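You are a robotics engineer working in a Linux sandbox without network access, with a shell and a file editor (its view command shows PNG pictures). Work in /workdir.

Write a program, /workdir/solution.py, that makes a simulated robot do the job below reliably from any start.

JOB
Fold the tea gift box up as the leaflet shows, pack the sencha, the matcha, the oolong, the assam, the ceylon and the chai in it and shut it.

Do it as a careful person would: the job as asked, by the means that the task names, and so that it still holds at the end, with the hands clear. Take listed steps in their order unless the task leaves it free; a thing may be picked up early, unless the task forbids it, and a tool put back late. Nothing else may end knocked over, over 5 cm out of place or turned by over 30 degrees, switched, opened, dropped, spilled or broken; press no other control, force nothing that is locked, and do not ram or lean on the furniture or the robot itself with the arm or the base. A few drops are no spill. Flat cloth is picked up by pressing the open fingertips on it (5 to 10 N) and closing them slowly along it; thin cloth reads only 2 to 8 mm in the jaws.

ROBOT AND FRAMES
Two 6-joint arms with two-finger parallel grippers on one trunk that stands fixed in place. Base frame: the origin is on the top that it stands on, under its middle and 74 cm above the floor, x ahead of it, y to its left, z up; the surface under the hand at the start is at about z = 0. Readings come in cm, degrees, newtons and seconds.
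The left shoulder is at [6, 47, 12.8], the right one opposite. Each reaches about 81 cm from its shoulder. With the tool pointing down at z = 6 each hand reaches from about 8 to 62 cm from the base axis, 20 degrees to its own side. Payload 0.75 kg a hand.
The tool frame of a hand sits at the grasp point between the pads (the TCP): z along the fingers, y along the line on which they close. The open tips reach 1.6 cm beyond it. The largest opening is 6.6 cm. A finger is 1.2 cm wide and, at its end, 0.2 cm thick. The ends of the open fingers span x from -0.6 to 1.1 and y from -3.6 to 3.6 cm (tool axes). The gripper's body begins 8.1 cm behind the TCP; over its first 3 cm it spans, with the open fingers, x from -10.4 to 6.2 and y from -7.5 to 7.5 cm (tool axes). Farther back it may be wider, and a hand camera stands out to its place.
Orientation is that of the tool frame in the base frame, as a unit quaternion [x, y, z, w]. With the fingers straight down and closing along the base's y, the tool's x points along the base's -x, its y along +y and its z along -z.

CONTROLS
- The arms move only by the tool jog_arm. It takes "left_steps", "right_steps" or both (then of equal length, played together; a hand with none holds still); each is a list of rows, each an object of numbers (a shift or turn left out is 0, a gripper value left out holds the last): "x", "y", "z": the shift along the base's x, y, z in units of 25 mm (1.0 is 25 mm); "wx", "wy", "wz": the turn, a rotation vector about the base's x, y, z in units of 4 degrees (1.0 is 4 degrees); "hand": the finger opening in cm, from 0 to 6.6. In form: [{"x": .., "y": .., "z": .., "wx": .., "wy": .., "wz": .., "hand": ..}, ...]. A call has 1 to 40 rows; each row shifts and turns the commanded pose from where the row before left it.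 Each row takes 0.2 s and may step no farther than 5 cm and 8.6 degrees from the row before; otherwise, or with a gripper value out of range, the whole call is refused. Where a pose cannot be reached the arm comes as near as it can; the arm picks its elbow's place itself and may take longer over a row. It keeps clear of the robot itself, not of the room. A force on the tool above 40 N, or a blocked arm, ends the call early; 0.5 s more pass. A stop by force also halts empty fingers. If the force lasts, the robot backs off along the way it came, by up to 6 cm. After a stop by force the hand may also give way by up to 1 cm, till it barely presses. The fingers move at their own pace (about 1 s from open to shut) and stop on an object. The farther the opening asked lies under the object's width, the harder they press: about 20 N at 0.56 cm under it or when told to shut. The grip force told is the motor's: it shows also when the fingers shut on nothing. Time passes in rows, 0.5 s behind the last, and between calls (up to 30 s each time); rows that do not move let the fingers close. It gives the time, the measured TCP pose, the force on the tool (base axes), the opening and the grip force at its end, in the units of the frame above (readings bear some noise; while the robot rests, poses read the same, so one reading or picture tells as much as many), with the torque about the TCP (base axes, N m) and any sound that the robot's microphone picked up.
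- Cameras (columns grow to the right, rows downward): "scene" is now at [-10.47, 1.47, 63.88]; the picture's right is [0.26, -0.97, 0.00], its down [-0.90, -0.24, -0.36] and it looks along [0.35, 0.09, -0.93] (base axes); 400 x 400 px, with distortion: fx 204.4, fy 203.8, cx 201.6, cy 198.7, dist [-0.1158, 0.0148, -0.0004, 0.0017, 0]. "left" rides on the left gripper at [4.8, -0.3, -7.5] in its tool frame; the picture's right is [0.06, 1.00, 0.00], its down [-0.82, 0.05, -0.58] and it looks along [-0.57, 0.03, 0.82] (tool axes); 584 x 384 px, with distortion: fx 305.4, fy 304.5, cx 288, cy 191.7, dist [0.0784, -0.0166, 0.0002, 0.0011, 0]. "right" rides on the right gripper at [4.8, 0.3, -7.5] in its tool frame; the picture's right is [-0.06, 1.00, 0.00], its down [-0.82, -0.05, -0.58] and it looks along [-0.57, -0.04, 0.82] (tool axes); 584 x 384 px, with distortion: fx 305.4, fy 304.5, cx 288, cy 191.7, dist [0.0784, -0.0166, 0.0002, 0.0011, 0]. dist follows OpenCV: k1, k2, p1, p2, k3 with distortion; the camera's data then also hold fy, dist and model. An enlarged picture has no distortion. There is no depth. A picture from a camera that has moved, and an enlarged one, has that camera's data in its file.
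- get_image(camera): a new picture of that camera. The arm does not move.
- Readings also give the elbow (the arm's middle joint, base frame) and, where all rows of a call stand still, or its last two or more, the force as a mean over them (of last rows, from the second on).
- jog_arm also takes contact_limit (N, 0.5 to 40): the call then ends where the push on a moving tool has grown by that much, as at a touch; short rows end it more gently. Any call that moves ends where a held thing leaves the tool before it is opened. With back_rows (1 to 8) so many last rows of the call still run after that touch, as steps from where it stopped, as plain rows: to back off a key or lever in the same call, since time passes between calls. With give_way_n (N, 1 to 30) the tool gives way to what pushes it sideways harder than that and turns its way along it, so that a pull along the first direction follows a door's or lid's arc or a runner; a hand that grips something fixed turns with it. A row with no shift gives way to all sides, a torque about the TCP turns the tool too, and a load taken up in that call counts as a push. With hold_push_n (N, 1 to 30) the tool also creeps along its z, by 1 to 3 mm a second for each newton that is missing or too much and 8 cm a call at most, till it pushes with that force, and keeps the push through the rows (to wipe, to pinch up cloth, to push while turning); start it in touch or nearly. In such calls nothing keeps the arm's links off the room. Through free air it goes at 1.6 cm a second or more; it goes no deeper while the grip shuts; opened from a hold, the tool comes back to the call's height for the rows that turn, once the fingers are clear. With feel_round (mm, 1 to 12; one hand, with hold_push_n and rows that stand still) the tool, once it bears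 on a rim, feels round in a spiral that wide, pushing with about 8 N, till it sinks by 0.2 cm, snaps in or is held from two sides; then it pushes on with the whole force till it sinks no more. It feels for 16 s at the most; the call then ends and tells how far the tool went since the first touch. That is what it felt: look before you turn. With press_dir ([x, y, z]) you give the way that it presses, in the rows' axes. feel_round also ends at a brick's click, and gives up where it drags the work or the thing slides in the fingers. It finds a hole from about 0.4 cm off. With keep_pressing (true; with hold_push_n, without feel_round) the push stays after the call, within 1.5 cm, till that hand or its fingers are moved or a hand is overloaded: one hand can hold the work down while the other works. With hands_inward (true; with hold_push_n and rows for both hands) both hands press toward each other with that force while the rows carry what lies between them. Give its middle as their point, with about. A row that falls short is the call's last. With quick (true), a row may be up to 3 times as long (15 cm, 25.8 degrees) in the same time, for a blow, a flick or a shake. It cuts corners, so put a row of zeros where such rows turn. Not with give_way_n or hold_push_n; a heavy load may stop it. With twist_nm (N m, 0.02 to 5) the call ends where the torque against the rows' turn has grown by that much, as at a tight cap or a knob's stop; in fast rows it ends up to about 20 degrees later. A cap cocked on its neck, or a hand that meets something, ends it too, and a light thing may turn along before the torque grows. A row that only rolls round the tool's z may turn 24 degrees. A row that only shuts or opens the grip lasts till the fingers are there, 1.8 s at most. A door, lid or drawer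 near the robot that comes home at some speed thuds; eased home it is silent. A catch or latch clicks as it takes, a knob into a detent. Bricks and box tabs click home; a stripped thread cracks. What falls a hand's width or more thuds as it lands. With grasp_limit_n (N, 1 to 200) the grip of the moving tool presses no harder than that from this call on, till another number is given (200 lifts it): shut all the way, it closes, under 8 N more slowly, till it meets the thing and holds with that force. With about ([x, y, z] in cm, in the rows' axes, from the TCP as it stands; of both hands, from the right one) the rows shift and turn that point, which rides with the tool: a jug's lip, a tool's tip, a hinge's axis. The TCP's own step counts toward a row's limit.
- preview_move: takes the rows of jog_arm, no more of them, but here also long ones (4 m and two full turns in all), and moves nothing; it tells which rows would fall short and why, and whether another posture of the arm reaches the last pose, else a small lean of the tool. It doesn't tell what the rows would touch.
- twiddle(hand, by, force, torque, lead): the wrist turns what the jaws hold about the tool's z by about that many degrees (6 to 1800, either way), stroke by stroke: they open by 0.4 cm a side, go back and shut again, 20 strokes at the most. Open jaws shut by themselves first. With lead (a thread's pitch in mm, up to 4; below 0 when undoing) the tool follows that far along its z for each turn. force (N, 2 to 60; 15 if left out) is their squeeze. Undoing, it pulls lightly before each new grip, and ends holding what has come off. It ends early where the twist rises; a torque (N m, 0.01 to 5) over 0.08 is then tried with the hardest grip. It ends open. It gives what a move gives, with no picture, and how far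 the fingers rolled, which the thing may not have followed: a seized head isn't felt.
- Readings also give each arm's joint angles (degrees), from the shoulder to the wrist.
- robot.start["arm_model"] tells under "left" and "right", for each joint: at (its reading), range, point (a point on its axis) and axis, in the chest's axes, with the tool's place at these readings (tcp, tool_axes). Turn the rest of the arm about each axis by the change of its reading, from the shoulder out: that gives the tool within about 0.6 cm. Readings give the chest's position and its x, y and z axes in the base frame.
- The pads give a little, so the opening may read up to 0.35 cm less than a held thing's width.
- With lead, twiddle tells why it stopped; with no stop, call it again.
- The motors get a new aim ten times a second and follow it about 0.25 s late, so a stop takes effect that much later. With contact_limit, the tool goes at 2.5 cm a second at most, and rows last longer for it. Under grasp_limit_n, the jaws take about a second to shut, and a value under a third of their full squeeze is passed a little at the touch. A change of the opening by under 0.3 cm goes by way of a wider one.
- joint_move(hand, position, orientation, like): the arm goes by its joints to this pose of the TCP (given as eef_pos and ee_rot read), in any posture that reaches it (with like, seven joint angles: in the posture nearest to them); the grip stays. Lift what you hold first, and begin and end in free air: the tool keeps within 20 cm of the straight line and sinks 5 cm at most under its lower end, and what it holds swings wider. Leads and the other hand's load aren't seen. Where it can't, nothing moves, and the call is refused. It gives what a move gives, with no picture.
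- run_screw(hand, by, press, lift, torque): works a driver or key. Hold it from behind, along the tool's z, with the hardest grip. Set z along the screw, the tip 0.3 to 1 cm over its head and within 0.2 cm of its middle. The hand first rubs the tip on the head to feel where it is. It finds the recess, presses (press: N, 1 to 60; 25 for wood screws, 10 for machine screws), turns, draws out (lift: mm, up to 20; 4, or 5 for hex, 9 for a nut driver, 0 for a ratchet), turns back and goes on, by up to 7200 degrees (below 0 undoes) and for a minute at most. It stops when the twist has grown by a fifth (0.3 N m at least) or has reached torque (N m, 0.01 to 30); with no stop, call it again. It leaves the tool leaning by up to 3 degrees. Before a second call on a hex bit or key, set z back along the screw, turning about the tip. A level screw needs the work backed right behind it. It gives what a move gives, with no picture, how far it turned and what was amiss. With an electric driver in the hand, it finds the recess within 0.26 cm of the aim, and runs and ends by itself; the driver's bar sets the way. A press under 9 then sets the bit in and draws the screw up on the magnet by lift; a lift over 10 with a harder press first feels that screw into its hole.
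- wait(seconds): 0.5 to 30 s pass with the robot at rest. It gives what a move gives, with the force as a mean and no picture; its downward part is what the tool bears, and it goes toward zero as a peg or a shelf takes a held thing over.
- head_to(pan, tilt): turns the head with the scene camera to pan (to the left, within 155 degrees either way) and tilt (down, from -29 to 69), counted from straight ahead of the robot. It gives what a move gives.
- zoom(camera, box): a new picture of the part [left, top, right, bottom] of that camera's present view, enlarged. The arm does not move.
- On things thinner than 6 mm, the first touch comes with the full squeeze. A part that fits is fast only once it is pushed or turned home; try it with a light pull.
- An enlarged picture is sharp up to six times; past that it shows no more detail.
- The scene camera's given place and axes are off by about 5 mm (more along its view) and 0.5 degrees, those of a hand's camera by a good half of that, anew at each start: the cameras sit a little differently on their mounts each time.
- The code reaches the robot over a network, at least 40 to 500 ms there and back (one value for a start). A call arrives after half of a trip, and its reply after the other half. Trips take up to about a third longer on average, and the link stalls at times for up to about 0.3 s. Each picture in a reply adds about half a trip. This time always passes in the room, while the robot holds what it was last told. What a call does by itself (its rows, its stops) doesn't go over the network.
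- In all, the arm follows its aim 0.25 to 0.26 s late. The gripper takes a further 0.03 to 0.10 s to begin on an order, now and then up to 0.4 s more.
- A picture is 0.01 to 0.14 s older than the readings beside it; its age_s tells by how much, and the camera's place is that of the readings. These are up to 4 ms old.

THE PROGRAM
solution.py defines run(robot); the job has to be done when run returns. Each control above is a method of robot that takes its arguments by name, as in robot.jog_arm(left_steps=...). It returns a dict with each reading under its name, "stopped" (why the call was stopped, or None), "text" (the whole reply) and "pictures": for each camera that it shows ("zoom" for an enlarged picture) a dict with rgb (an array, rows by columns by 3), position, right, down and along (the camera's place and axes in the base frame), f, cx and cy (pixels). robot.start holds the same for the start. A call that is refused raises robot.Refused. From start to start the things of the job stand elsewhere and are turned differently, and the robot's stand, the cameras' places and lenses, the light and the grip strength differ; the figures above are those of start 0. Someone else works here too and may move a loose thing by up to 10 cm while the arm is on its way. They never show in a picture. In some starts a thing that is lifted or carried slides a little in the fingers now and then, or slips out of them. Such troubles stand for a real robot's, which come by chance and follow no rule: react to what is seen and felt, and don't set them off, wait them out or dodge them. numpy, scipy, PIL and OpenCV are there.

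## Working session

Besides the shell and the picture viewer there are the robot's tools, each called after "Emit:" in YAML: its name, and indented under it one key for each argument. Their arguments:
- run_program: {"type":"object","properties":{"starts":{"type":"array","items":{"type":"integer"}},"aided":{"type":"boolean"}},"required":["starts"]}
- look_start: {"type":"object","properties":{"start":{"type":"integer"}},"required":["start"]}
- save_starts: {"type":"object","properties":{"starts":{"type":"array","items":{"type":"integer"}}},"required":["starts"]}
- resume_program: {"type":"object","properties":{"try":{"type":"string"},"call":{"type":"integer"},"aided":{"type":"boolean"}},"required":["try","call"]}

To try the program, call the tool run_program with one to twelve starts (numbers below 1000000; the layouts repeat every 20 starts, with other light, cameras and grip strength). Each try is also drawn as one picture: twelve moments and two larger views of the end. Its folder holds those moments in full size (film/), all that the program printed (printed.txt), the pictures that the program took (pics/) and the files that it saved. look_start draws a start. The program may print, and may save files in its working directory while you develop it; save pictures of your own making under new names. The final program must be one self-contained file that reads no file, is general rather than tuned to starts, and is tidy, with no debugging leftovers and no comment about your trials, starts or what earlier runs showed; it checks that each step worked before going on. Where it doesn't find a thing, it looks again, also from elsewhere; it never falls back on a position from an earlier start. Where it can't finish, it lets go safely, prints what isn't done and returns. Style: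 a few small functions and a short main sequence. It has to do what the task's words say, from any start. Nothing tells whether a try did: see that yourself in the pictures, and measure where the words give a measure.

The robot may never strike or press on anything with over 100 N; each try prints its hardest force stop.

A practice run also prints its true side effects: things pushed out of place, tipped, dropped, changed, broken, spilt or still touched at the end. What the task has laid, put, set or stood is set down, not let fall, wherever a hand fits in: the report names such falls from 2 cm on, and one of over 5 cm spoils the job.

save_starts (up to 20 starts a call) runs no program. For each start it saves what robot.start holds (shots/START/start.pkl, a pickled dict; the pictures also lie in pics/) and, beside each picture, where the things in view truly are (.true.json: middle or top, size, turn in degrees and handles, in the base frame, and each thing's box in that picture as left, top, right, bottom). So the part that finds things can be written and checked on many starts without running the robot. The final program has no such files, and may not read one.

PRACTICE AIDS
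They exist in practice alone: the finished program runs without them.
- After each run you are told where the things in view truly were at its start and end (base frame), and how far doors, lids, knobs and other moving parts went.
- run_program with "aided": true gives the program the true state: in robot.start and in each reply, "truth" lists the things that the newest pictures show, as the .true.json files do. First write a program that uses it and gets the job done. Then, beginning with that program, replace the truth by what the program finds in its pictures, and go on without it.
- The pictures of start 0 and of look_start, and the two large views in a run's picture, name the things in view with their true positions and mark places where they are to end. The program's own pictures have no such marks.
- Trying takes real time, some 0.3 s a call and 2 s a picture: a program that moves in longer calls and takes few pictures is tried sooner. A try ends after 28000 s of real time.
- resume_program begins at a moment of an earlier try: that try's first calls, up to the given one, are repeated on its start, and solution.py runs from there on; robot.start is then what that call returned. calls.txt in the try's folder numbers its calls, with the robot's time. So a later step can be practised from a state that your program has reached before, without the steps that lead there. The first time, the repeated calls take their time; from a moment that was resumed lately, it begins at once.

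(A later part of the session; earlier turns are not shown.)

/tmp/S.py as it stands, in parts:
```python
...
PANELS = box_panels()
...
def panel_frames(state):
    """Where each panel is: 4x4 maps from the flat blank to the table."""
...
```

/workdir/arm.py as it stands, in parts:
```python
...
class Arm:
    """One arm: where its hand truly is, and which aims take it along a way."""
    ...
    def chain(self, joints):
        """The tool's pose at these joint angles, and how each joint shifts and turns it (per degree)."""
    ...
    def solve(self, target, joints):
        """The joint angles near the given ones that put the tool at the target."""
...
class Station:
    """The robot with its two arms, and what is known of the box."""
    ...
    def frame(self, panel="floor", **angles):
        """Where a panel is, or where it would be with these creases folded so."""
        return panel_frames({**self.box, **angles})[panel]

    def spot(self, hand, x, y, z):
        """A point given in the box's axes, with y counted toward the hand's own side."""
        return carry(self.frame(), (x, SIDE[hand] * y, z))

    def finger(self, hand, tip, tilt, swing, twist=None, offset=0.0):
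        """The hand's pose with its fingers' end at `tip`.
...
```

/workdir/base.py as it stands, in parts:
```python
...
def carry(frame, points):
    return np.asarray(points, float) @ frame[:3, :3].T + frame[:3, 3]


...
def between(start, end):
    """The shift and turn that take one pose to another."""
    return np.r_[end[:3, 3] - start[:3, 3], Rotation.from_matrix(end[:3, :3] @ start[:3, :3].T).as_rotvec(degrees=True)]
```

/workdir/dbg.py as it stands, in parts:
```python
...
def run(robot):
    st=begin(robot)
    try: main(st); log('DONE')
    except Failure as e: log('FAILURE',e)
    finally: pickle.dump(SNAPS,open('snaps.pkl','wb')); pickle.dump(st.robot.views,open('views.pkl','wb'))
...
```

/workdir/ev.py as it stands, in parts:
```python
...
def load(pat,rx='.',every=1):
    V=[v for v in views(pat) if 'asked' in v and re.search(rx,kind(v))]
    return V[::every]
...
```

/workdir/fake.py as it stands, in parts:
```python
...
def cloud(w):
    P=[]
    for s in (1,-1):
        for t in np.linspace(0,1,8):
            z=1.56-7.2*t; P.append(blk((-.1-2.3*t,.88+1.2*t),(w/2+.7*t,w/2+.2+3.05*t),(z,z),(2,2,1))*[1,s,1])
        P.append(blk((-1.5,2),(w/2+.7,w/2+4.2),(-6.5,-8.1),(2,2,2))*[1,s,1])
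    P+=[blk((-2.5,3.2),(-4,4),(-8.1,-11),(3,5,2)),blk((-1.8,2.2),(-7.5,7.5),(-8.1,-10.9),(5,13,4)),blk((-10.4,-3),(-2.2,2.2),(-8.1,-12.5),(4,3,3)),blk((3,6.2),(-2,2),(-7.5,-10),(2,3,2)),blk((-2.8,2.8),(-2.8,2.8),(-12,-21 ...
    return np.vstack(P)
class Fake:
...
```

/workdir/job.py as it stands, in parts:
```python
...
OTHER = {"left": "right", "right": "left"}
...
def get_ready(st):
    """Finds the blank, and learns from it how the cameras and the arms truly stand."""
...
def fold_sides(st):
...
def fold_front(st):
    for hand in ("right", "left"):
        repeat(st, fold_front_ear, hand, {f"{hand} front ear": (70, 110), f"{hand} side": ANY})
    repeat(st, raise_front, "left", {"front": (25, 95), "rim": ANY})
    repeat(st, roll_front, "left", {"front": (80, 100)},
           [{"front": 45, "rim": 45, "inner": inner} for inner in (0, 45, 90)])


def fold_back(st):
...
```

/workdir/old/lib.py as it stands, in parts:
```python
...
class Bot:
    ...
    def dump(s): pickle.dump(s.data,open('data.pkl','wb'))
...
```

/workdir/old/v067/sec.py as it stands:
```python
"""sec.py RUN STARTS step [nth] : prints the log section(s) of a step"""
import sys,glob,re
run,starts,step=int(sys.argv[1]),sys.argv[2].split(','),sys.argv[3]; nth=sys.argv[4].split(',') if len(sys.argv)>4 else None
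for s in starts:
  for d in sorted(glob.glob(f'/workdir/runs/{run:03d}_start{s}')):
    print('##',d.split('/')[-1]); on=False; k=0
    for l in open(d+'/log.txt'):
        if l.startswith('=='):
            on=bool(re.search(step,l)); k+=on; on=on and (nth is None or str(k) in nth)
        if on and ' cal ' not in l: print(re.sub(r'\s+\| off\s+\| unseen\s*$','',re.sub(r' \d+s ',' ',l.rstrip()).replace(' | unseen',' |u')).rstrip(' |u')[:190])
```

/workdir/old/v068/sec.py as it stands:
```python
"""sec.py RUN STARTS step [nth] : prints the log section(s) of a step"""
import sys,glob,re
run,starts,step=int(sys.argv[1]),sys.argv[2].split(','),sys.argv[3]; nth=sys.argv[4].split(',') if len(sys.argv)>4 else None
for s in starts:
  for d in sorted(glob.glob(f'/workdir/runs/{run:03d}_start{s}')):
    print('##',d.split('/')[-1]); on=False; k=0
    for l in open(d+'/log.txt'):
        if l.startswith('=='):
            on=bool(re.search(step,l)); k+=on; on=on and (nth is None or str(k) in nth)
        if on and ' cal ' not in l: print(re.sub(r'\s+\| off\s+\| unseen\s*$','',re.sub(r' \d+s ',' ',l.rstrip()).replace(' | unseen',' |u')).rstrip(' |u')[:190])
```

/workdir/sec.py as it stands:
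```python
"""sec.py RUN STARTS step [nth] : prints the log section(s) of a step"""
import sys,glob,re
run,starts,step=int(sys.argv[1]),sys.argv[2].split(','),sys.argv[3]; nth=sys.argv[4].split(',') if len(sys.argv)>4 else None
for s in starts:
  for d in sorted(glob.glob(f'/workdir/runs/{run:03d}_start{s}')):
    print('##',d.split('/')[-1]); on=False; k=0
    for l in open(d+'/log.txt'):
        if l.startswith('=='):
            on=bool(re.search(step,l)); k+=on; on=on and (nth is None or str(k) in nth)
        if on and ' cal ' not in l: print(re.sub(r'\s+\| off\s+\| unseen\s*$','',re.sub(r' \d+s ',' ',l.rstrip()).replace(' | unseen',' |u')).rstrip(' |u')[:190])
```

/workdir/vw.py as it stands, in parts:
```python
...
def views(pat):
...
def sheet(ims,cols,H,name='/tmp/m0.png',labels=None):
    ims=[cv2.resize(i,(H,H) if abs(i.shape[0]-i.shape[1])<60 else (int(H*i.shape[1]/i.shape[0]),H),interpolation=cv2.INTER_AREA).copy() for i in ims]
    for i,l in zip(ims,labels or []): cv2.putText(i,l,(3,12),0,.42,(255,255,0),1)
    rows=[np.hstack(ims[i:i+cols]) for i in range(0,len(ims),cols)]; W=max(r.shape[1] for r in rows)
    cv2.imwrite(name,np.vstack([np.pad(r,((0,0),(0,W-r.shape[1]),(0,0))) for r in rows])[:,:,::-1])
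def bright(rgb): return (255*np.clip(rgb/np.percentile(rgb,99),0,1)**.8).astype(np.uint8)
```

```bash
cd /workdir; cat > /tmp/pin.py <<'E'
import sys,os,inspect,itertools; sys.path.insert(0,'/workdir')
import numpy as np, fake as F, solution as S
from scipy.spatial import cKDTree
os.makedirs('/tmp/f',exist_ok=True); os.chdir('/tmp/f')
S.fit_box=lambda view,state,loose,spread=None,pivot=None:(state,np.eye(4),(200,200),np.eye(6+len(loose))*1e-3)
S.place_box=lambda v,s,r:s; S.fit_folds=lambda v,s,p:(0,1,s)
S.STIFFNESS=S.STIFFNESS*1e4; S.LAG=S.LAG*0; init=S.Arm.__init__
def init2(a,*x): init(a,*x); a.sag=a.sag*0
S.Arm.__init__=init2; S.find_discs=lambda v,m,*a:[(1,np.array(m,float),np.zeros(2))]; S.STATE=None; S.FAKE=True
f=F.Fake(S,4); S.find_blank=lambda v:{k:f.box[k] for k in('x','y','yaw')}; S.fake=f; b0=S.begin; S.begin=lambda r:(setattr(f,'st',b0(r)),f.st)[1]
f.note=lambda *a:None
REC={}
def check(goals):
    fr=[(x.function,x.frame.f_locals.get('hand')) for x in inspect.stack(0) if x.function in('lift_ear','wedge_side','straighten_ear','fold_side','sweep_back_ear','fold_flap','fold_wing','fold_front_ear','raise_front','seesaw')]
    if not fr: return
    name,h=fr[0]; o=S.OTHER[h]
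    if f.st.arms[o].push.any() and S.carry(goals[o],S.TIP)[2]<.6 and f.r[o+'_width']==0: REC.setdefault((name,h),[]).append((goals[h],f.r[h+'_width'],dict(f.st.box),f.arms[o].joints,goals[o]))
f.check=check
S.main=lambda st:(S.get_ready(st),S.fold_sides(st),S.fold_front(st),S.fold_back(st))
S.run(f)
import pickle; pickle.dump((REC,f.arms),open('/tmp/rec.pkl','wb'))
print({k:len(v) for k,v in REC.items()})
E
python3 /tmp/pin.py
cat > /tmp/pin2.py <<'E'
import sys,pickle,itertools; sys.path.insert(0,'/workdir')
import numpy as np, fake as F, solution as S
from scipy.spatial import cKDTree
REC,arms=pickle.load(open('/tmp/rec.pkl','rb'))
st=S.Station.__new__(S.Station)
def card(state,skip):
    fr=S.panel_frames(state); P=[]
    for n in S.NAMES:
        r=np.array(S.PANELS[n][3],float)
        if n in skip: continue
        for a,b in zip(r,np.roll(r,-1,0)):
            P.append(S.carry(fr[n],[(*(a+t*(b-a)),.15) for t in np.linspace(0,1,int(np.linalg.norm(b-a)/.3)+2)]))
    P=np.vstack(P); return P[P[:,2]>1.5]
def fingerdist(T,P):
    Q=S.carry(np.linalg.inv(T),P); d=1.56-Q[:,2]
    return np.maximum.reduce([(np.abs(Q[:,1])-(.2+.42*d))*.92,(-.1-.32*d-Q[:,0])*.95,Q[:,0]-.88-.17*d,-d,d-9.6]).min(initial=9)
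def rate(key,x,y,tilt,swing,twist):
    R=REC[key]; o=S.OTHER[key[1]]; st.box=R[0][2]
    if key not in TREES:
        TREES[key]=cKDTree(np.vstack([S.carry(T,F.cloud(w)) for T,w,*_ in R])),card({**R[0][2],'back':0},[])
    T=st.finger(o,st.spot(o,x,y,.3),tilt,swing,twist); C=S.carry(T,F.cloud(0))
    q=arms[o].solve(T,R[0][3]); e=np.abs(S.between(arms[o].chain(q)[0],T)).max()
    t=np.clip(C[:,2]/60,0,1); pole=(np.hypot(C[:,0]+14*t,C[:,1])-np.where(C[:,2]<3,4.5,2.5)).min()
    return f'{key[0][:9]} {key[1][0]} hands {TREES[key][0].query(C)[0].min():.1f} card {fingerdist(T,TREES[key][1]):.1f} q5 {q[4]:.0f} e{e:.1f} pole {pole:.0f}'
TREES={}
def show(names,*ps):
    for p in ps: print(p,' | '.join(rate(k,*p) for k in REC if k[0] in names))
if __name__=='__main__':
    show(['lift_ear','wedge_side','straighten_ear','fold_side'],(3.5,2.6,25,35,-12),(3.5,2.6,35,35,-12),(3.5,3.5,32,35,-12),(3.5,3.8,30,25,-12),(3.5,3.8,28,35,-12),(3.5,4,25,35,-12))
    show(['sweep_back_ear'],(0,3,25,35,-12),(-2.5,3,25,35,-12),(-2.5,3,30,35,-12),(-3,3,28,20,0),(-3,3.3,25,15,0),(-3.5,3.3,28,35,0),(-3.5,3.3,28,35,10))
    show(['fold_flap'],(12.6,6.2,35,35,-12),(12.6,6.2,35,15,-12),(12.6,6.2,35,15,0),(12.6,6.2,35,25,10))
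    show(['fold_wing'],(15,3,25,35,-12),(15,3.5,32,35,-12),(13,3.5,25,35,-12),(13,3.5,30,20,-12),(13,4,30,10,0),(15,4,30,35,-12),(15,3,35,35,-12))
E
python3 /tmp/pin2.py
```

```text
{('lift_ear', 'left'): 46, ('wedge_side', 'left'): 50, ('straighten_ear', 'left'): 40, ('fold_side', 'left'): 54, ('fold_side', 'right'): 64, ('fold_front_ear', 'right'): 102, ('fold_front_ear', 'left'): 112, ('raise_front', 'left'): 82, ('sweep_back_ear', 'right'): 43, ('sweep_back_ear', 'left'): 43, ('fold_flap', 'left'): 69, ('fold_wing', 'right'): 42, ('fold_wing', 'left'): 42}
(3.5, 2.6, 25, 35, -12) lift_ear l hands 3.5 card 9.0 q5 51 e0.0 pole 16 | wedge_sid l hands 3.9 card 9.0 q5 51 e0.0 pole 16 | straighte l hands 1.0 card 9.0 q5 51 e0.0 pole 16 | fold_side l hands 0.5 card 9.0 q5 51 e0.0 pole 16 | fold_side r hands 0.6 card 0.6 q5 50 e0.0 pole 22
(3.5, 2.6, 35, 35, -12) lift_ear l hands 4.7 card 9.0 q5 43 e0.0 pole 16 | wedge_sid l hands 5.2 card 9.0 q5 43 e0.0 pole 16 | straighte l hands 2.3 card 9.0 q5 43 e0.0 pole 16 | fold_side l hands 1.2 card 9.0 q5 43 e0.0 pole 16 | fold_side r hands 1.2 card -0.5 q5 55 e0.0 pole 22
(3.5, 3.5, 32, 35, -12) lift_ear l hands 5.2 card 9.0 q5 44 e0.0 pole 16 | wedge_sid l hands 5.6 card 9.0 q5 44 e0.0 pole 16 | straighte l hands 2.5 card 9.0 q5 44 e0.0 pole 16 | fold_side l hands 1.5 card 9.0 q5 44 e0.0 pole 16 | fold_side r hands 1.5 card -0.6 q5 53 e0.0 pole 23
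(3.5, 3.8, 30, 25, -12) lift_ear l hands 5.9 card 9.0 q5 39 e0.0 pole 15 | wedge_sid l hands 6.3 card 9.0 q5 39 e0.0 pole 15 | straighte l hands 3.1 card 9.0 q5 39 e0.0 pole 15 | fold_side l hands 2.1 card 9.0 q5 39 e0.0 pole 15 | fold_side r hands 2.1 card -0.8 q5 47 e0.0 pole 23
(3.5, 3.8, 28, 35, -12) lift_ear l hands 5.0 card 9.0 q5 47 e0.0 pole 16 | wedge_sid l hands 5.4 card 9.0 q5 47 e0.0 pole 16 | straighte l hands 2.3 card 9.0 q5 47 e0.0 pole 16 | fold_side l hands 1.3 card 9.0 q5 47 e0.0 pole 16 | fold_side r hands 1.3 card -0.5 q5 51 e0.0 pole 23
(3.5, 4, 25, 35, -12) lift_ear l hands 4.8 card 9.0 q5 49 e0.0 pole 16 | wedge_sid l hands 5.2 card 9.0 q5 49 e0.0 pole 16 | straighte l hands 2.1 card 9.0 q5 49 e0.0 pole 16 | fold_side l hands 1.0 card 9.0 q5 49 e0.0 pole 16 | fold_side r hands 1.0 card -0.2 q5 50 e0.0 pole 23
(0, 3, 25, 35, -12) sweep_bac r hands 0.1 card -0.1 q5 47 e0.0 pole 20 | sweep_bac l hands 0.1 card -0.1 q5 49 e0.0 pole 11
(-2.5, 3, 25, 35, -12) sweep_bac r hands 0.9 card -0.1 q5 45 e0.0 pole 19 | sweep_bac l hands 0.9 card -0.1 q5 49 e0.0 pole 9
(-2.5, 3, 30, 35, -12) sweep_bac r hands 1.3 card -0.6 q5 47 e0.0 pole 19 | sweep_bac l hands 1.3 card -0.6 q5 42 e0.0 pole 9
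(-3, 3, 28, 20, 0) sweep_bac r hands 2.2 card -0.3 q5 38 e0.0 pole 19 | sweep_bac l hands 2.2 card -0.3 q5 39 e0.0 pole 8
(-3, 3.3, 25, 15, 0) sweep_bac r hands 2.3 card -0.1 q5 35 e0.0 pole 20 | sweep_bac l hands 2.3 card -0.1 q5 42 e0.0 pole 8
(-3.5, 3.3, 28, 35, 0) sweep_bac r hands 1.5 card -0.3 q5 45 e0.0 pole 19 | sweep_bac l hands 1.5 card -0.3 q5 44 e0.0 pole 8
(-3.5, 3.3, 28, 35, 10) sweep_bac r hands 1.7 card -0.1 q5 45 e0.0 pole 19 | sweep_bac l hands 1.7 card -0.1 q5 44 e0.0 pole 9
(12.6, 6.2, 35, 35, -12) fold_flap l hands 0.6 card 5.2 q5 49 e0.0 pole 21
(12.6, 6.2, 35, 15, -12) fold_flap l hands 1.6 card 5.2 q5 33 e0.0 pole 20
(12.6, 6.2, 35, 15, 0) fold_flap l hands 3.0 card 5.7 q5 33 e0.0 pole 20
(12.6, 6.2, 35, 25, 10) fold_flap l hands 2.7 card 6.0 q5 41 e0.0 pole 21
(15, 3, 25, 35, -12) fold_wing r hands 0.5 card 5.2 q5 54 e0.0 pole 26 | fold_wing l hands 0.5 card 0.2 q5 58 e0.0 pole 24
(15, 3.5, 32, 35, -12) fold_wing r hands 2.4 card 4.6 q5 56 e0.0 pole 27 | fold_wing l hands 2.4 card -0.6 q5 54 e0.0 pole 24
(13, 3.5, 25, 35, -12) fold_wing r hands 0.4 card 5.0 q5 52 e0.0 pole 25 | fold_wing l hands 0.4 card -0.0 q5 56 e0.0 pole 22
(13, 3.5, 30, 20, -12) fold_wing r hands 1.2 card 4.9 q5 44 e0.0 pole 25 | fold_wing l hands 1.2 card -0.3 q5 42 e0.0 pole 21
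(13, 4, 30, 10, 0) fold_wing r hands 2.0 card 5.7 q5 38 e0.0 pole 25 | fold_wing l hands 2.0 card -0.4 q5 35 e0.0 pole 20
(15, 4, 30, 35, -12) fold_wing r hands 2.4 card 4.8 q5 56 e0.0 pole 27 | fold_wing l hands 2.4 card -0.7 q5 55 e0.0 pole 24
(15, 3, 35, 35, -12) fold_wing r hands 2.5 card 4.4 q5 58 e0.0 pole 26 | fold_wing l hands 2.5 card -0.6 q5 54 e0.0 pole 24
```

```bash
cd /workdir; cat > /tmp/pin3.py <<'E'
import sys; sys.path.insert(0,'/tmp')
from pin2 import *
import re
def search(names,xs,ys):
    out=[]
    for p in itertools.product(xs,ys,(20,25,30,35),(0,15,30,45),(-30,-12,10,30)):
        r=[rate(k,*p) for k in REC if k[0] in names]
        v=np.array([[float(x) for x in re.findall(r'-?\d+\.?\d*',s.replace('q5',''))] for s in r])
        out.append((min(v[:,0].min()-1.5,2*v[:,1].min()-.4,(v[:,2].min()-25)/5,v[:,4].min()-6),p,r))
    for o in sorted(out,reverse=True)[:6]: print(round(o[0],1),o[1],' | '.join(o[2]))
w=sys.argv[1]
if w=='a': search(['fold_side'],(2,3.5),(2,2.6,3.2)); 
if w=='b': search(['sweep_back_ear'],(-3,-1.5),(2,2.6,3.2)); search(['fold_wing'],(13,15,19),(2.5,3,3.6))
E
python3 /tmp/pin3.py a > /tmp/oa & python3 /tmp/pin3.py b > /tmp/ob; wait; cat /tmp/oa /tmp/ob
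```

```text
0.6 (3.5, 2, 30, 30, 30) fold_side l hands 2.1 card 8.4 q5 45 e0.0 pole 16 | fold_side r hands 2.1 card 0.5 q5 49 e0.0 pole 21
0.5 (3.5, 2, 30, 15, 10) fold_side l hands 2.0 card 9.0 q5 35 e0.0 pole 14 | fold_side r hands 2.0 card 0.5 q5 41 e0.0 pole 21
0.5 (2, 2.6, 20, 0, -30) fold_side l hands 2.0 card 9.0 q5 46 e0.0 pole 11 | fold_side r hands 2.0 card 0.5 q5 32 e0.0 pole 21
0.4 (3.5, 3.2, 25, 30, 30) fold_side l hands 2.1 card 9.0 q5 48 e0.0 pole 16 | fold_side r hands 2.1 card 0.4 q5 48 e0.0 pole 22
0.4 (3.5, 3.2, 25, 15, 10) fold_side l hands 2.0 card 9.0 q5 41 e0.0 pole 14 | fold_side r hands 2.0 card 0.4 q5 40 e0.0 pole 22
0.4 (2, 2, 25, 0, -30) fold_side l hands 2.2 card 9.0 q5 38 e0.0 pole 11 | fold_side r hands 2.2 card 0.4 q5 30 e0.0 pole 20
0.6 (-3, 2.6, 20, 0, 10) sweep_bac r hands 2.3 card 0.7 q5 28 e0.0 pole 19 | sweep_bac l hands 2.3 card 0.7 q5 54 e0.0 pole 9
0.4 (-3, 3.2, 20, 0, 10) sweep_bac r hands 2.8 card 0.4 q5 28 e0.0 pole 19 | sweep_bac l hands 2.8 card 0.4 q5 52 e0.0 pole 9
0.4 (-3, 2.6, 25, 15, 10) sweep_bac r hands 2.1 card 0.4 q5 34 e0.0 pole 19 | sweep_bac l hands 2.1 card 0.4 q5 44 e0.0 pole 9
0.4 (-1.5, 3.2, 20, 0, 10) sweep_bac r hands 1.9 card 0.4 q5 30 e0.0 pole 20 | sweep_bac l hands 1.9 card 0.4 q5 52 e0.0 pole 10
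0.4 (-1.5, 2, 25, 0, 10) sweep_bac r hands 1.9 card 0.5 q5 27 e0.0 pole 19 | sweep_bac l hands 1.9 card 0.5 q5 45 e0.0 pole 10
0.4 (-3, 3.2, 20, 15, 10) sweep_bac r hands 1.9 card 0.5 q5 35 e0.0 pole 19 | sweep_bac l hands 1.9 card 0.5 q5 52 e0.0 pole 9
1.0 (13, 2.5, 30, 0, 30) fold_wing r hands 2.8 card 4.3 q5 30 e0.0 pole 24 | fold_wing l hands 2.8 card 0.9 q5 32 e0.0 pole 19
1.0 (13, 3.6, 25, 0, 30) fold_wing r hands 2.8 card 4.1 q5 33 e0.0 pole 25 | fold_wing l hands 2.8 card 0.7 q5 38 e0.0 pole 19
1.0 (13, 3, 30, 0, 30) fold_wing r hands 3.3 card 4.1 q5 31 e0.0 pole 25 | fold_wing l hands 3.3 card 0.7 q5 31 e0.0 pole 19
0.8 (13, 3, 25, 0, 30) fold_wing r hands 2.3 card 4.3 q5 33 e0.0 pole 24 | fold_wing l hands 2.3 card 1.1 q5 39 e0.0 pole 19
0.4 (13, 3.6, 30, 0, 30) fold_wing r hands 3.8 card 3.9 q5 31 e0.0 pole 25 | fold_wing l hands 3.8 card 0.4 q5 31 e0.0 pole 19
0.4 (13, 3.6, 20, 0, 30) fold_wing r hands 1.9 card 4.2 q5 36 e0.0 pole 24 | fold_wing l hands 1.9 card 1.1 q5 46 e0.0 pole 19
```

```bash
cd /workdir; cat > /tmp/pin4.py <<'E'
import sys; sys.path.insert(0,'/tmp')
from pin2 import *
for o in ((25,15,15),(25,15,20),(27,15,20),(25,20,25)):
    show(['straighten_ear','fold_side'],(3.5,3,*o)); show(['sweep_back_ear'],(-3,2.7,*o)); show(['fold_flap'],(12.6,6.2,*o),(12.6,6.2,35,*o[1:])); show(['fold_wing'],(13,3.8,*o)); show(['fold_front_ear'],(14,5,*o));show(['raise_front'],(8.5,4,*o))
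    print()
E
python3 /tmp/pin4.py
```

```text
(3.5, 3, 25, 15, 15) straighte l hands 2.9 card 9.0 q5 41 e0.0 pole 14 | fold_side l hands 1.9 card 9.0 q5 41 e0.0 pole 14 | fold_side r hands 1.9 card 0.4 q5 40 e0.0 pole 22
(-3, 2.7, 25, 15, 15) sweep_bac r hands 2.6 card 0.2 q5 34 e0.0 pole 19 | sweep_bac l hands 2.6 card 0.2 q5 44 e0.0 pole 9
(12.6, 6.2, 25, 15, 15) fold_flap l hands 0.6 card 5.0 q5 41 e0.0 pole 20
(12.6, 6.2, 35, 15, 15) fold_flap l hands 1.5 card 5.2 q5 33 e0.0 pole 20
(13, 3.8, 25, 15, 15) fold_wing r hands 1.1 card 5.8 q5 41 e0.0 pole 25 | fold_wing l hands 1.1 card 0.3 q5 44 e0.0 pole 21
(14, 5, 25, 15, 15) fold_fron r hands 9.3 card 2.4 q5 50 e0.0 pole 30 | fold_fron l hands 2.0 card 2.4 q5 44 e0.0 pole 21
(8.5, 4, 25, 15, 15) raise_fro l hands 0.6 card 0.2 q5 43 e0.0 pole 17

(3.5, 3, 25, 15, 20) straighte l hands 3.5 card 9.0 q5 41 e0.0 pole 14 | fold_side l hands 2.0 card 9.0 q5 41 e0.0 pole 14 | fold_side r hands 2.0 card 0.4 q5 40 e0.0 pole 22
(-3, 2.7, 25, 15, 20) sweep_bac r hands 2.0 card 0.2 q5 34 e0.0 pole 19 | sweep_bac l hands 2.0 card 0.2 q5 44 e0.0 pole 9
(12.6, 6.2, 25, 15, 20) fold_flap l hands 0.4 card 4.5 q5 41 e0.0 pole 20
(12.6, 6.2, 35, 15, 20) fold_flap l hands 1.1 card 4.6 q5 33 e0.0 pole 20
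(13, 3.8, 25, 15, 20) fold_wing r hands 1.5 card 5.5 q5 41 e0.0 pole 25 | fold_wing l hands 1.5 card 0.4 q5 44 e0.0 pole 21
(14, 5, 25, 15, 20) fold_fron r hands 9.0 card 2.6 q5 50 e0.0 pole 30 | fold_fron l hands 1.9 card 2.6 q5 44 e0.0 pole 22
(8.5, 4, 25, 15, 20) raise_fro l hands 0.6 card 0.2 q5 43 e0.0 pole 17

(3.5, 3, 27, 15, 20) straighte l hands 3.6 card 9.0 q5 38 e0.0 pole 14 | fold_side l hands 2.4 card 9.0 q5 38 e0.0 pole 14 | fold_side r hands 2.4 card 0.1 q5 40 e0.0 pole 22
(-3, 2.7, 27, 15, 20) sweep_bac r hands 2.4 card -0.1 q5 34 e0.0 pole 19 | sweep_bac l hands 2.4 card -0.1 q5 40 e0.0 pole 9
(12.6, 6.2, 27, 15, 20) fold_flap l hands 0.3 card 4.5 q5 39 e0.0 pole 20
(12.6, 6.2, 35, 15, 20) fold_flap l hands 1.1 card 4.6 q5 33 e0.0 pole 20
(13, 3.8, 27, 15, 20) fold_wing r hands 1.8 card 5.5 q5 41 e0.0 pole 25 | fold_wing l hands 1.8 card 0.2 q5 42 e0.0 pole 21
(14, 5, 27, 15, 20) fold_fron r hands 9.3 card 2.5 q5 51 e0.0 pole 30 | fold_fron l hands 2.0 card 2.6 q5 41 e0.0 pole 22
(8.5, 4, 27, 15, 20) raise_fro l hands 1.0 card -0.0 q5 40 e0.0 pole 17

(3.5, 3, 25, 20, 25) straighte l hands 3.8 card 9.0 q5 43 e0.0 pole 15 | fold_side l hands 2.0 card 9.0 q5 43 e0.0 pole 15 | fold_side r hands 2.0 card 0.3 q5 43 e0.0 pole 22
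(-3, 2.7, 25, 20, 25) sweep_bac r hands 1.3 card 0.2 q5 37 e0.0 pole 19 | sweep_bac l hands 1.3 card 0.2 q5 45 e0.0 pole 9
(12.6, 6.2, 25, 20, 25) fold_flap l hands 0.3 card 4.3 q5 44 e0.0 pole 20
(12.6, 6.2, 35, 20, 25) fold_flap l hands 0.9 card 4.5 q5 37 e0.0 pole 21
(13, 3.8, 25, 20, 25) fold_wing r hands 1.6 card 5.2 q5 44 e0.0 pole 25 | fold_wing l hands 1.6 card 0.5 q5 47 e0.0 pole 21
(14, 5, 25, 20, 25) fold_fron r hands 9.1 card 2.8 q5 53 e0.0 pole 30 | fold_fron l hands 2.0 card 2.9 q5 46 e0.0 pole 22
(8.5, 4, 25, 20, 25) raise_fro l hands 0.7 card 0.2 q5 45 e0.0 pole 17
```

```bash
cd /workdir; sed -n '/^#273/,$p' runs/070_start8/log.txt | cut -c1-200; sed -n '/^#287/,/^#30[0-9]/p' runs/070_start18/log.txt | cut -c1-200; python3 sec.py 070 10 'shut_lid' | cut -c1-170 | sed -n 14,40p;  cat > /tmp/a.py <<'E'
import sys; sys.path.insert(0,'/workdir')
from vw import *
V=[v for v in views('070_start8') if v['n']>=260]+[v for v in views('070_start18') if v['n'] in (293,)]+[v for v in views('070_start14') if v['n']>=288]
sheet([bright(v['rgb']) for v in V],4,420,labels=[f"{v['run']} {v['n']} {v['step']}" for v in V])
E
python3 /tmp/a.py
```

```text
#273 636s  l -4.3,2.5,7.5 e 0.0,0.0,0.0 F 1,-0,2 w5.2 | y=9.1 rim=92 inner=87
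!! shut_lid right: a move was stopped
== back_off right #273
#274 638s  r 11.4,-4.6,10.4 e 0.3,-0.3,0.3 F 0,1,-4 | 
#275 641s  l -5.7,5.3,13.7 e -0.6,-0.2,-0.7 F -0,-1,-3 | x=13.3 y=9.3
#276 644s  l 8.5,25.5,11.6 e -0.3,-0.3,-0.4 F -5,0,-2 | r 14.8,-32.3,13.0 e -0.2,-0.4,1.0 F 3,3,1 | LBE=89
#279 look BAD q0.63  | off x=0.2 lid=14 back=2 | unseen 
== lid_is_down left #279
#280 655s  l -0.7,15.4,3.1 e -0.7,-0.1,-0.9 F 0,1,2 | 
#282 659s  l 4.6,26.7,11.4 e -0.1,-0.1,-0.6 F -5,-1,-2 | r 18.4,-30.0,11.9 e -0.1,-0.4,-0.1 F 4,4,1 | 
   side look 77
== press_lid left #282
  STOP stopped in row 13 (left hand): the force on the tool passed its limit at 52 N (the readings are from after the stop); the commanded pose is now the me
#283 663s  l -3.6,-0.6,8.1 e 0.0,0.0,0.0 F 1,-2,1 | y=8.4 yaw=-13 rim=94 inner=85
!! press_lid left: a move was stopped
FAILURE a move was stopped
#287 631s  l -4.3,2.4,7.5 e 0.0,0.0,0.0 F 0,-1,3 w5.2 | y=10.0 rim=92 inner=87
!! shut_lid right: a move was stopped
== back_off right #287
#288 633s  r 11.9,-4.3,9.9 e 0.6,-0.2,0.1 F -0,-0,-4 | 
#289 635s  l -5.7,5.4,13.6 e -0.5,-0.1,-0.7 F 1,-1,-3 | x=12.9 y=10.3
#290 639s  l 7.7,24.9,11.6 e -0.2,-0.3,-0.4 F -4,0,-2 | r 16.4,-32.3,13.3 e 0.2,-0.1,1.3 F 3,5,1 | 
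#293 look BAD q0.71  | off x=0.2 lid=13 back=-7 | unseen 
== shut_lid right #293
#294 648s  l -6.2,4.1,5.1 e -0.4,0.6,-1.3 F -1,3,5 | r 17.9,-9.9,0.7 e 0.1,0.1,-0.1 F 2,1,3 | y=8.6 yaw=-8
#295 649s  l -6.1,3.9,5.1 e -0.3,0.4,-1.3 F -2,3,2 | 
#296 650s  l -6.0,3.8,5.2 e -0.2,0.3,-1.1 F -0,3,-2 | 
#297 652s  l -5.8,3.4,5.0 e 0.0,-0.1,-0.1 F -0,2,22 | y=8.4
#298 659s  r 0.5,-6.3,9.3 e 0.5,-0.3,-0.4 F 3,-8,3 | lid=68 flap=61
#299 664s  r 5.9,-1.7,4.9 e 1.1,-0.2,-0.3 F 1,-6,2 w5.9 | yaw=-7 back=88 lid=61 flap=56
#300 664s astride l -5.8,3.4,5.0 e 0.0,-0.1,-0.1 F -1,2,22 | r 5.9,-1.7,4.9 e 1.1,-0.2,-0.3 F 1,-6,2 w5.9 | 
#267  l -4.7,3.5,8.9 e 0.2,0.0,0.2 F -0,0,4 w6.0 | lid=61
#268 before flap l -4.7,3.5,8.9 e 0.2,0.0,0.2 F -0,0,4 w6.0 | r 5.5,-1.2,5.8 e 0.7,0.3,0.6 F -2,-4,2 w5.9
#269  l -3.2,3.7,8.2 e -0.3,0.2,-0.0 F -1,1,2 w2.6 | x=13.8 y=9.5 yaw=-9 flap=94 back=86 lid=72
#270 look BAD q0.47  | off x=-0.5 yaw=-1
#271  l -3.2,3.3,8.3 e -0.3,-0.2,0.1 F -3,-6,1 w2.6 | yaw=-12 back=85
#272  l -3.1,3.4,8.3 e -0.2,-0.1,0.1 F -4,-5,2 w2.6 | yaw=-13 RBE=91
#273 squeezed l -3.1,3.4,8.3 e -0.2,-0.1,0.1 F -4,-5,2 w2.6 | r 5.9,-1.1,5.8 e 1.1,0.3,0.5 F 1,-4,2 w5.9
#274  l -3.5,3.4,6.3 e 0.2,-0.1,0.1 F -0,-0,-3 w2.5 | x=14.0 yaw=-15 flap=92 lid=81 RBE=90
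#275  l -3.6,3.3,6.4 e 0.1,-0.2,0.2 F -2,-4,-2 w2.5
#276  l -3.5,3.3,6.4 e 0.2,-0.2,0.2 F 0,-4,-1 w2.5
#277 lowered l -3.5,3.3,6.4 e 0.2,-0.2,0.2 F 0,-4,-1 w2.5 | r 5.9,-1.1,5.7 e 1.1,0.3,0.5 F -1,-3,1 w5.9
#278  l -5.5,3.7,5.4 e -0.0,0.2,-0.2 F -1,4,-0 w5.2 | x=13.8 y=9.7 yaw=-16 back=88 flap=90 lid=88
#279 released l -5.5,3.7,5.4 e -0.0,0.2,-0.2 F -1,4,-0 w5.2 | r 5.6,-1.1,5.7 e 0.8,0.3,0.5 F -1,-3,0 w5.9
#280  l -5.8,3.9,4.3 e -0.3,0.4,-0.4 F -1,-1,6 w5.2 | yaw=-15 back=89 flap=86 lid=94 RBE=92
#281 pressed l -5.8,3.9,4.3 e -0.3,0.4,-0.4 F -1,-1,6 w5.2 | r 5.4,-1.1,5.7 e 0.7,0.4,0.5 F -1,-2,0 w5.9
#282  r 6.2,-1.4,8.9 e 0.5,0.1,-0.3 F -0,0,-5 w5.9
#283  l -5.6,3.8,8.4 e -0.1,0.3,-0.3 F 0,-1,-4 w5.2 | yaw=-16 back=88
#284  l 6.4,26.1,11.8 e -0.6,-0.1,-0.2 F -4,0,-2 w5.2 | r 16.9,-31.0,13.0 e 0.4,-0.0,1.0 F 3,5,0 w5.9 | LBE=91
#285 look q0.84  | off lid=-3 back=2
```

View /tmp/m0.png

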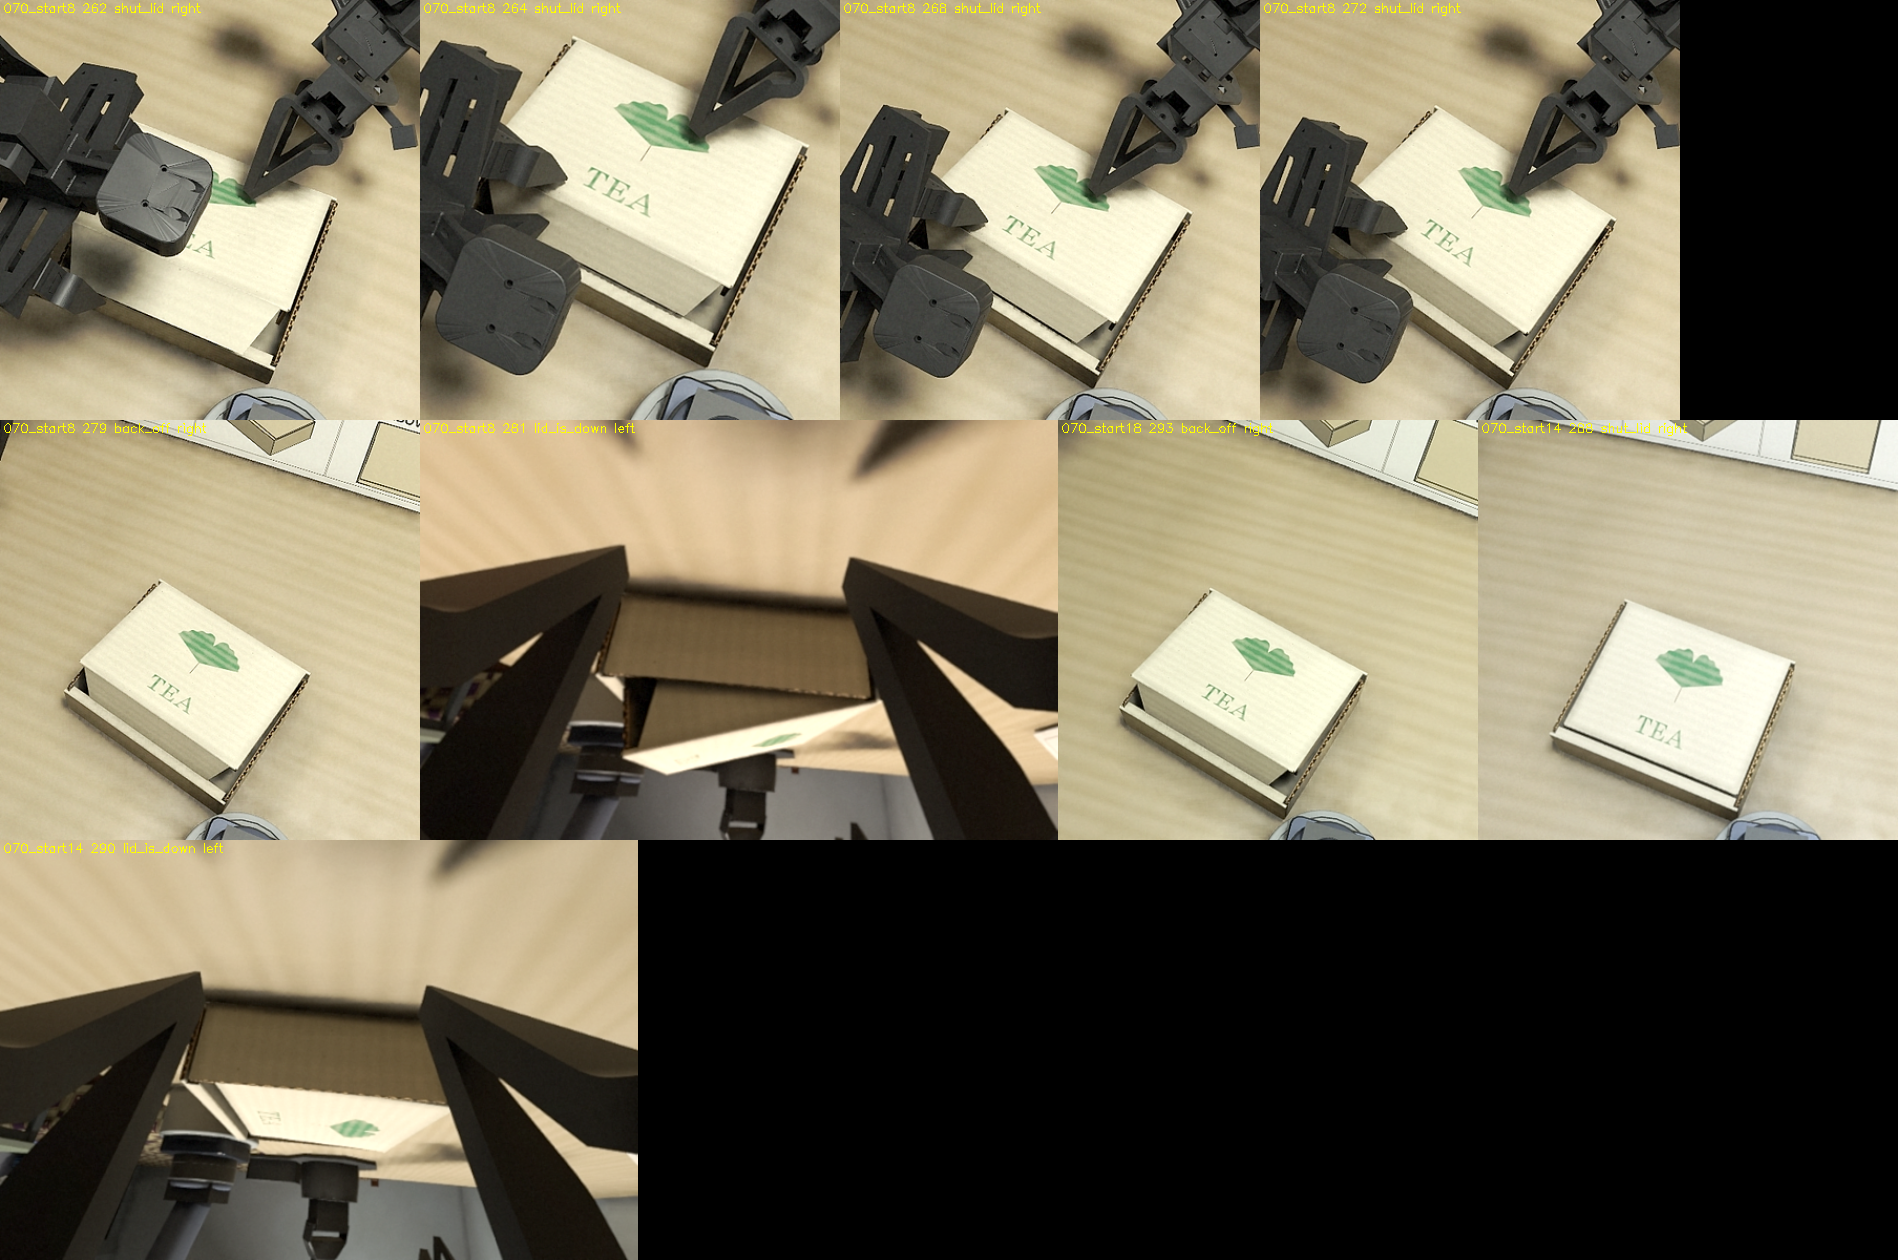

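```bash
cd /workdir; sed -n '/pack_tin oolong/,/#218/p' runs/070_start5/log.txt | cut -c1-220 | head -30; grep -h survey runs/070_start5/log.txt | cut -c1-200 | head -5; python3 - <<'E'
import sys,pickle; sys.path.insert(0,'/workdir')
import numpy as np, solution as S
start=pickle.load(open('shots/5/start.pkl','rb'))
for h in S.SIDE:
    m=start['arm_model'][h]; print(h); 
    for k in ('at','range','point','axis'): print(k,np.round(m[k],1).tolist())
    print(m['tcp'])
E
grep -rh "short" runs/06*/log.txt runs/05*/log.txt | cut -c1-260 | sort | uniq -c | sort -rn | head
```

```text
== pack_tin oolong #194
== pick_tin left #194
!! pick_tin left: the tin is out of reach
== back_off left #216
#217 434s  l 10.1,26.1,19.8 e 0.2,-0.6,0.6 F 0,-0,-3 w6.4 | 
#218 436s  r 14.4,-34.4,20.0 e 0.1,0.1,0.7 F -1,0,-4 w6.4 | 
!! pack_tin oolong: the oolong can't be packed
FAILURE the oolong can't be packed
#164 survey  se(-10.9,20.2) ma(-5.4,-26.6) oo(-4.4,26.1) as(2.1,-26.3) ce(7.1,19.8) ch(12.0,-18.8)
#179 survey  se(-2.2,4.4) ma(-5.4,-26.6) oo(-4.4,26.1) as(2.1,-26.3) ce(7.1,19.8) ch(12.0,-18.8)
#194 survey  se(-2.2,4.4) ma(-2.0,-4.5) oo(-4.4,26.0) as(2.1,-26.3) ce(7.1,19.8) ch(12.0,-18.8)
#224 survey  se(-2.2,4.4) ma(-2.0,-4.5) oo(-4.4,26.0) as(2.1,-26.3) ce(7.1,19.8) ch(12.0,-18.8)
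#254 survey  se(-2.2,4.4) ma(-2.0,-4.5) oo(-4.4,26.1) as(2.1,-26.3) ce(7.1,19.8) ch(12.0,-18.8)
left
at [2.2, -15.9, 0.0, 106.0, 0.1, 90.5, 2.2]
range [[-175.0, 175.0], [-104.0, 70.0], [0.0, 0.0], [2.0, 178.0], [-175.0, 175.0], [-105.0, 126.0], [-175.0, 175.0]]
point [[6.0, 47.0, -4.8], [6.0, 47.0, 0.0], [6.0, 47.0, 0.0], [3.5, 47.1, 30.5], [23.5, 46.3, 30.4], [33.5, 46.0, 30.4], [33.4, 46.0, 20.0]]
axis [[0.0, 0.0, -1.0], [0.0, 1.0, 0.0], [0.0, 0.0, 0.0], [0.0, 1.0, 0.0], [-1.0, 0.0, 0.0], [0.0, 1.0, -0.0], [0.0, 0.0, 1.0]]
[33.27, 45.93, 10.45]
right
at [-0.0, -3.8, 0.0, 99.2, -0.1, 85.4, -0.2]
range [[-175.0, 175.0], [-104.0, 70.0], [0.0, 0.0], [2.0, 178.0], [-175.0, 175.0], [-105.0, 126.0], [-175.0, 175.0]]
point [[6.0, -47.0, -4.8], [6.0, -47.0, 0.0], [6.0, -47.0, 0.0], [10.0, -47.0, 30.3], [29.9, -47.0, 28.4], [39.8, -47.0, 27.5], [39.7, -47.0, 17.0]]
axis [[0.0, 0.0, 1.0], [0.0, 1.0, 0.0], [0.0, 0.0, 0.0], [0.0, 1.0, 0.0], [1.0, -0.0, -0.1], [0.0, 1.0, -0.0], [-0.0, -0.0, -1.0]]
[39.54, -47.06, 7.5]
      2   TEXT ['right hand out of reach, approached as far as the arm can: row 12 (row 12: the arm is stretched; short by 1.3 cm and 7.0 degrees)']
      2   TEXT ["right hand out of reach, approached as far as the arm can: row 2 (row 2: the arm would meet the robot's body; short by 0.8 cm and 0.0 degrees)"]
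      2   TEXT ["left hand out of reach, approached as far as the arm can: row 2 (row 2: the arm would meet the robot's body; short by 1.0 cm and 0.0 degrees)"]
      2   TEXT ["left hand out of reach, approached as far as the arm can: row 1 (row 1: the arm would meet the robot's body; short by 0.5 cm and 0.0 degrees)"]
      1   TEXT ['right hand out of reach, approached as far as the arm can: row 7 (row 7: the arm is stretched; short by 0.8 cm and 8.0 degrees)']
      1   TEXT ['right hand out of reach, approached as far as the arm can: row 7 (row 7: the arm is stretched; short by 0.4 cm and 0.0 degrees)']
      1   TEXT ['right hand out of reach, approached as far as the arm can: row 6 (row 6: the arm is stretched; short by 1.0 cm and 6.0 degrees)']
      1   TEXT ['right hand out of reach, approached as far as the arm can: row 6 (row 6: joint 2, 5 at its end (1 is at the shoulder); short by 1.0 cm and 7.0 degrees)']
      1   TEXT ['right hand out of reach, approached as far as the arm can: row 6 (row 6: joint 2, 5 at its end (1 is at the shoulder); short by 0.4 cm and 6.0 degrees)']
      1   TEXT ['right hand out of reach, approached as far as the arm can: row 5 (row 5: the arm is stretched; short by 1.5 cm and 6.0 degrees)']
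```

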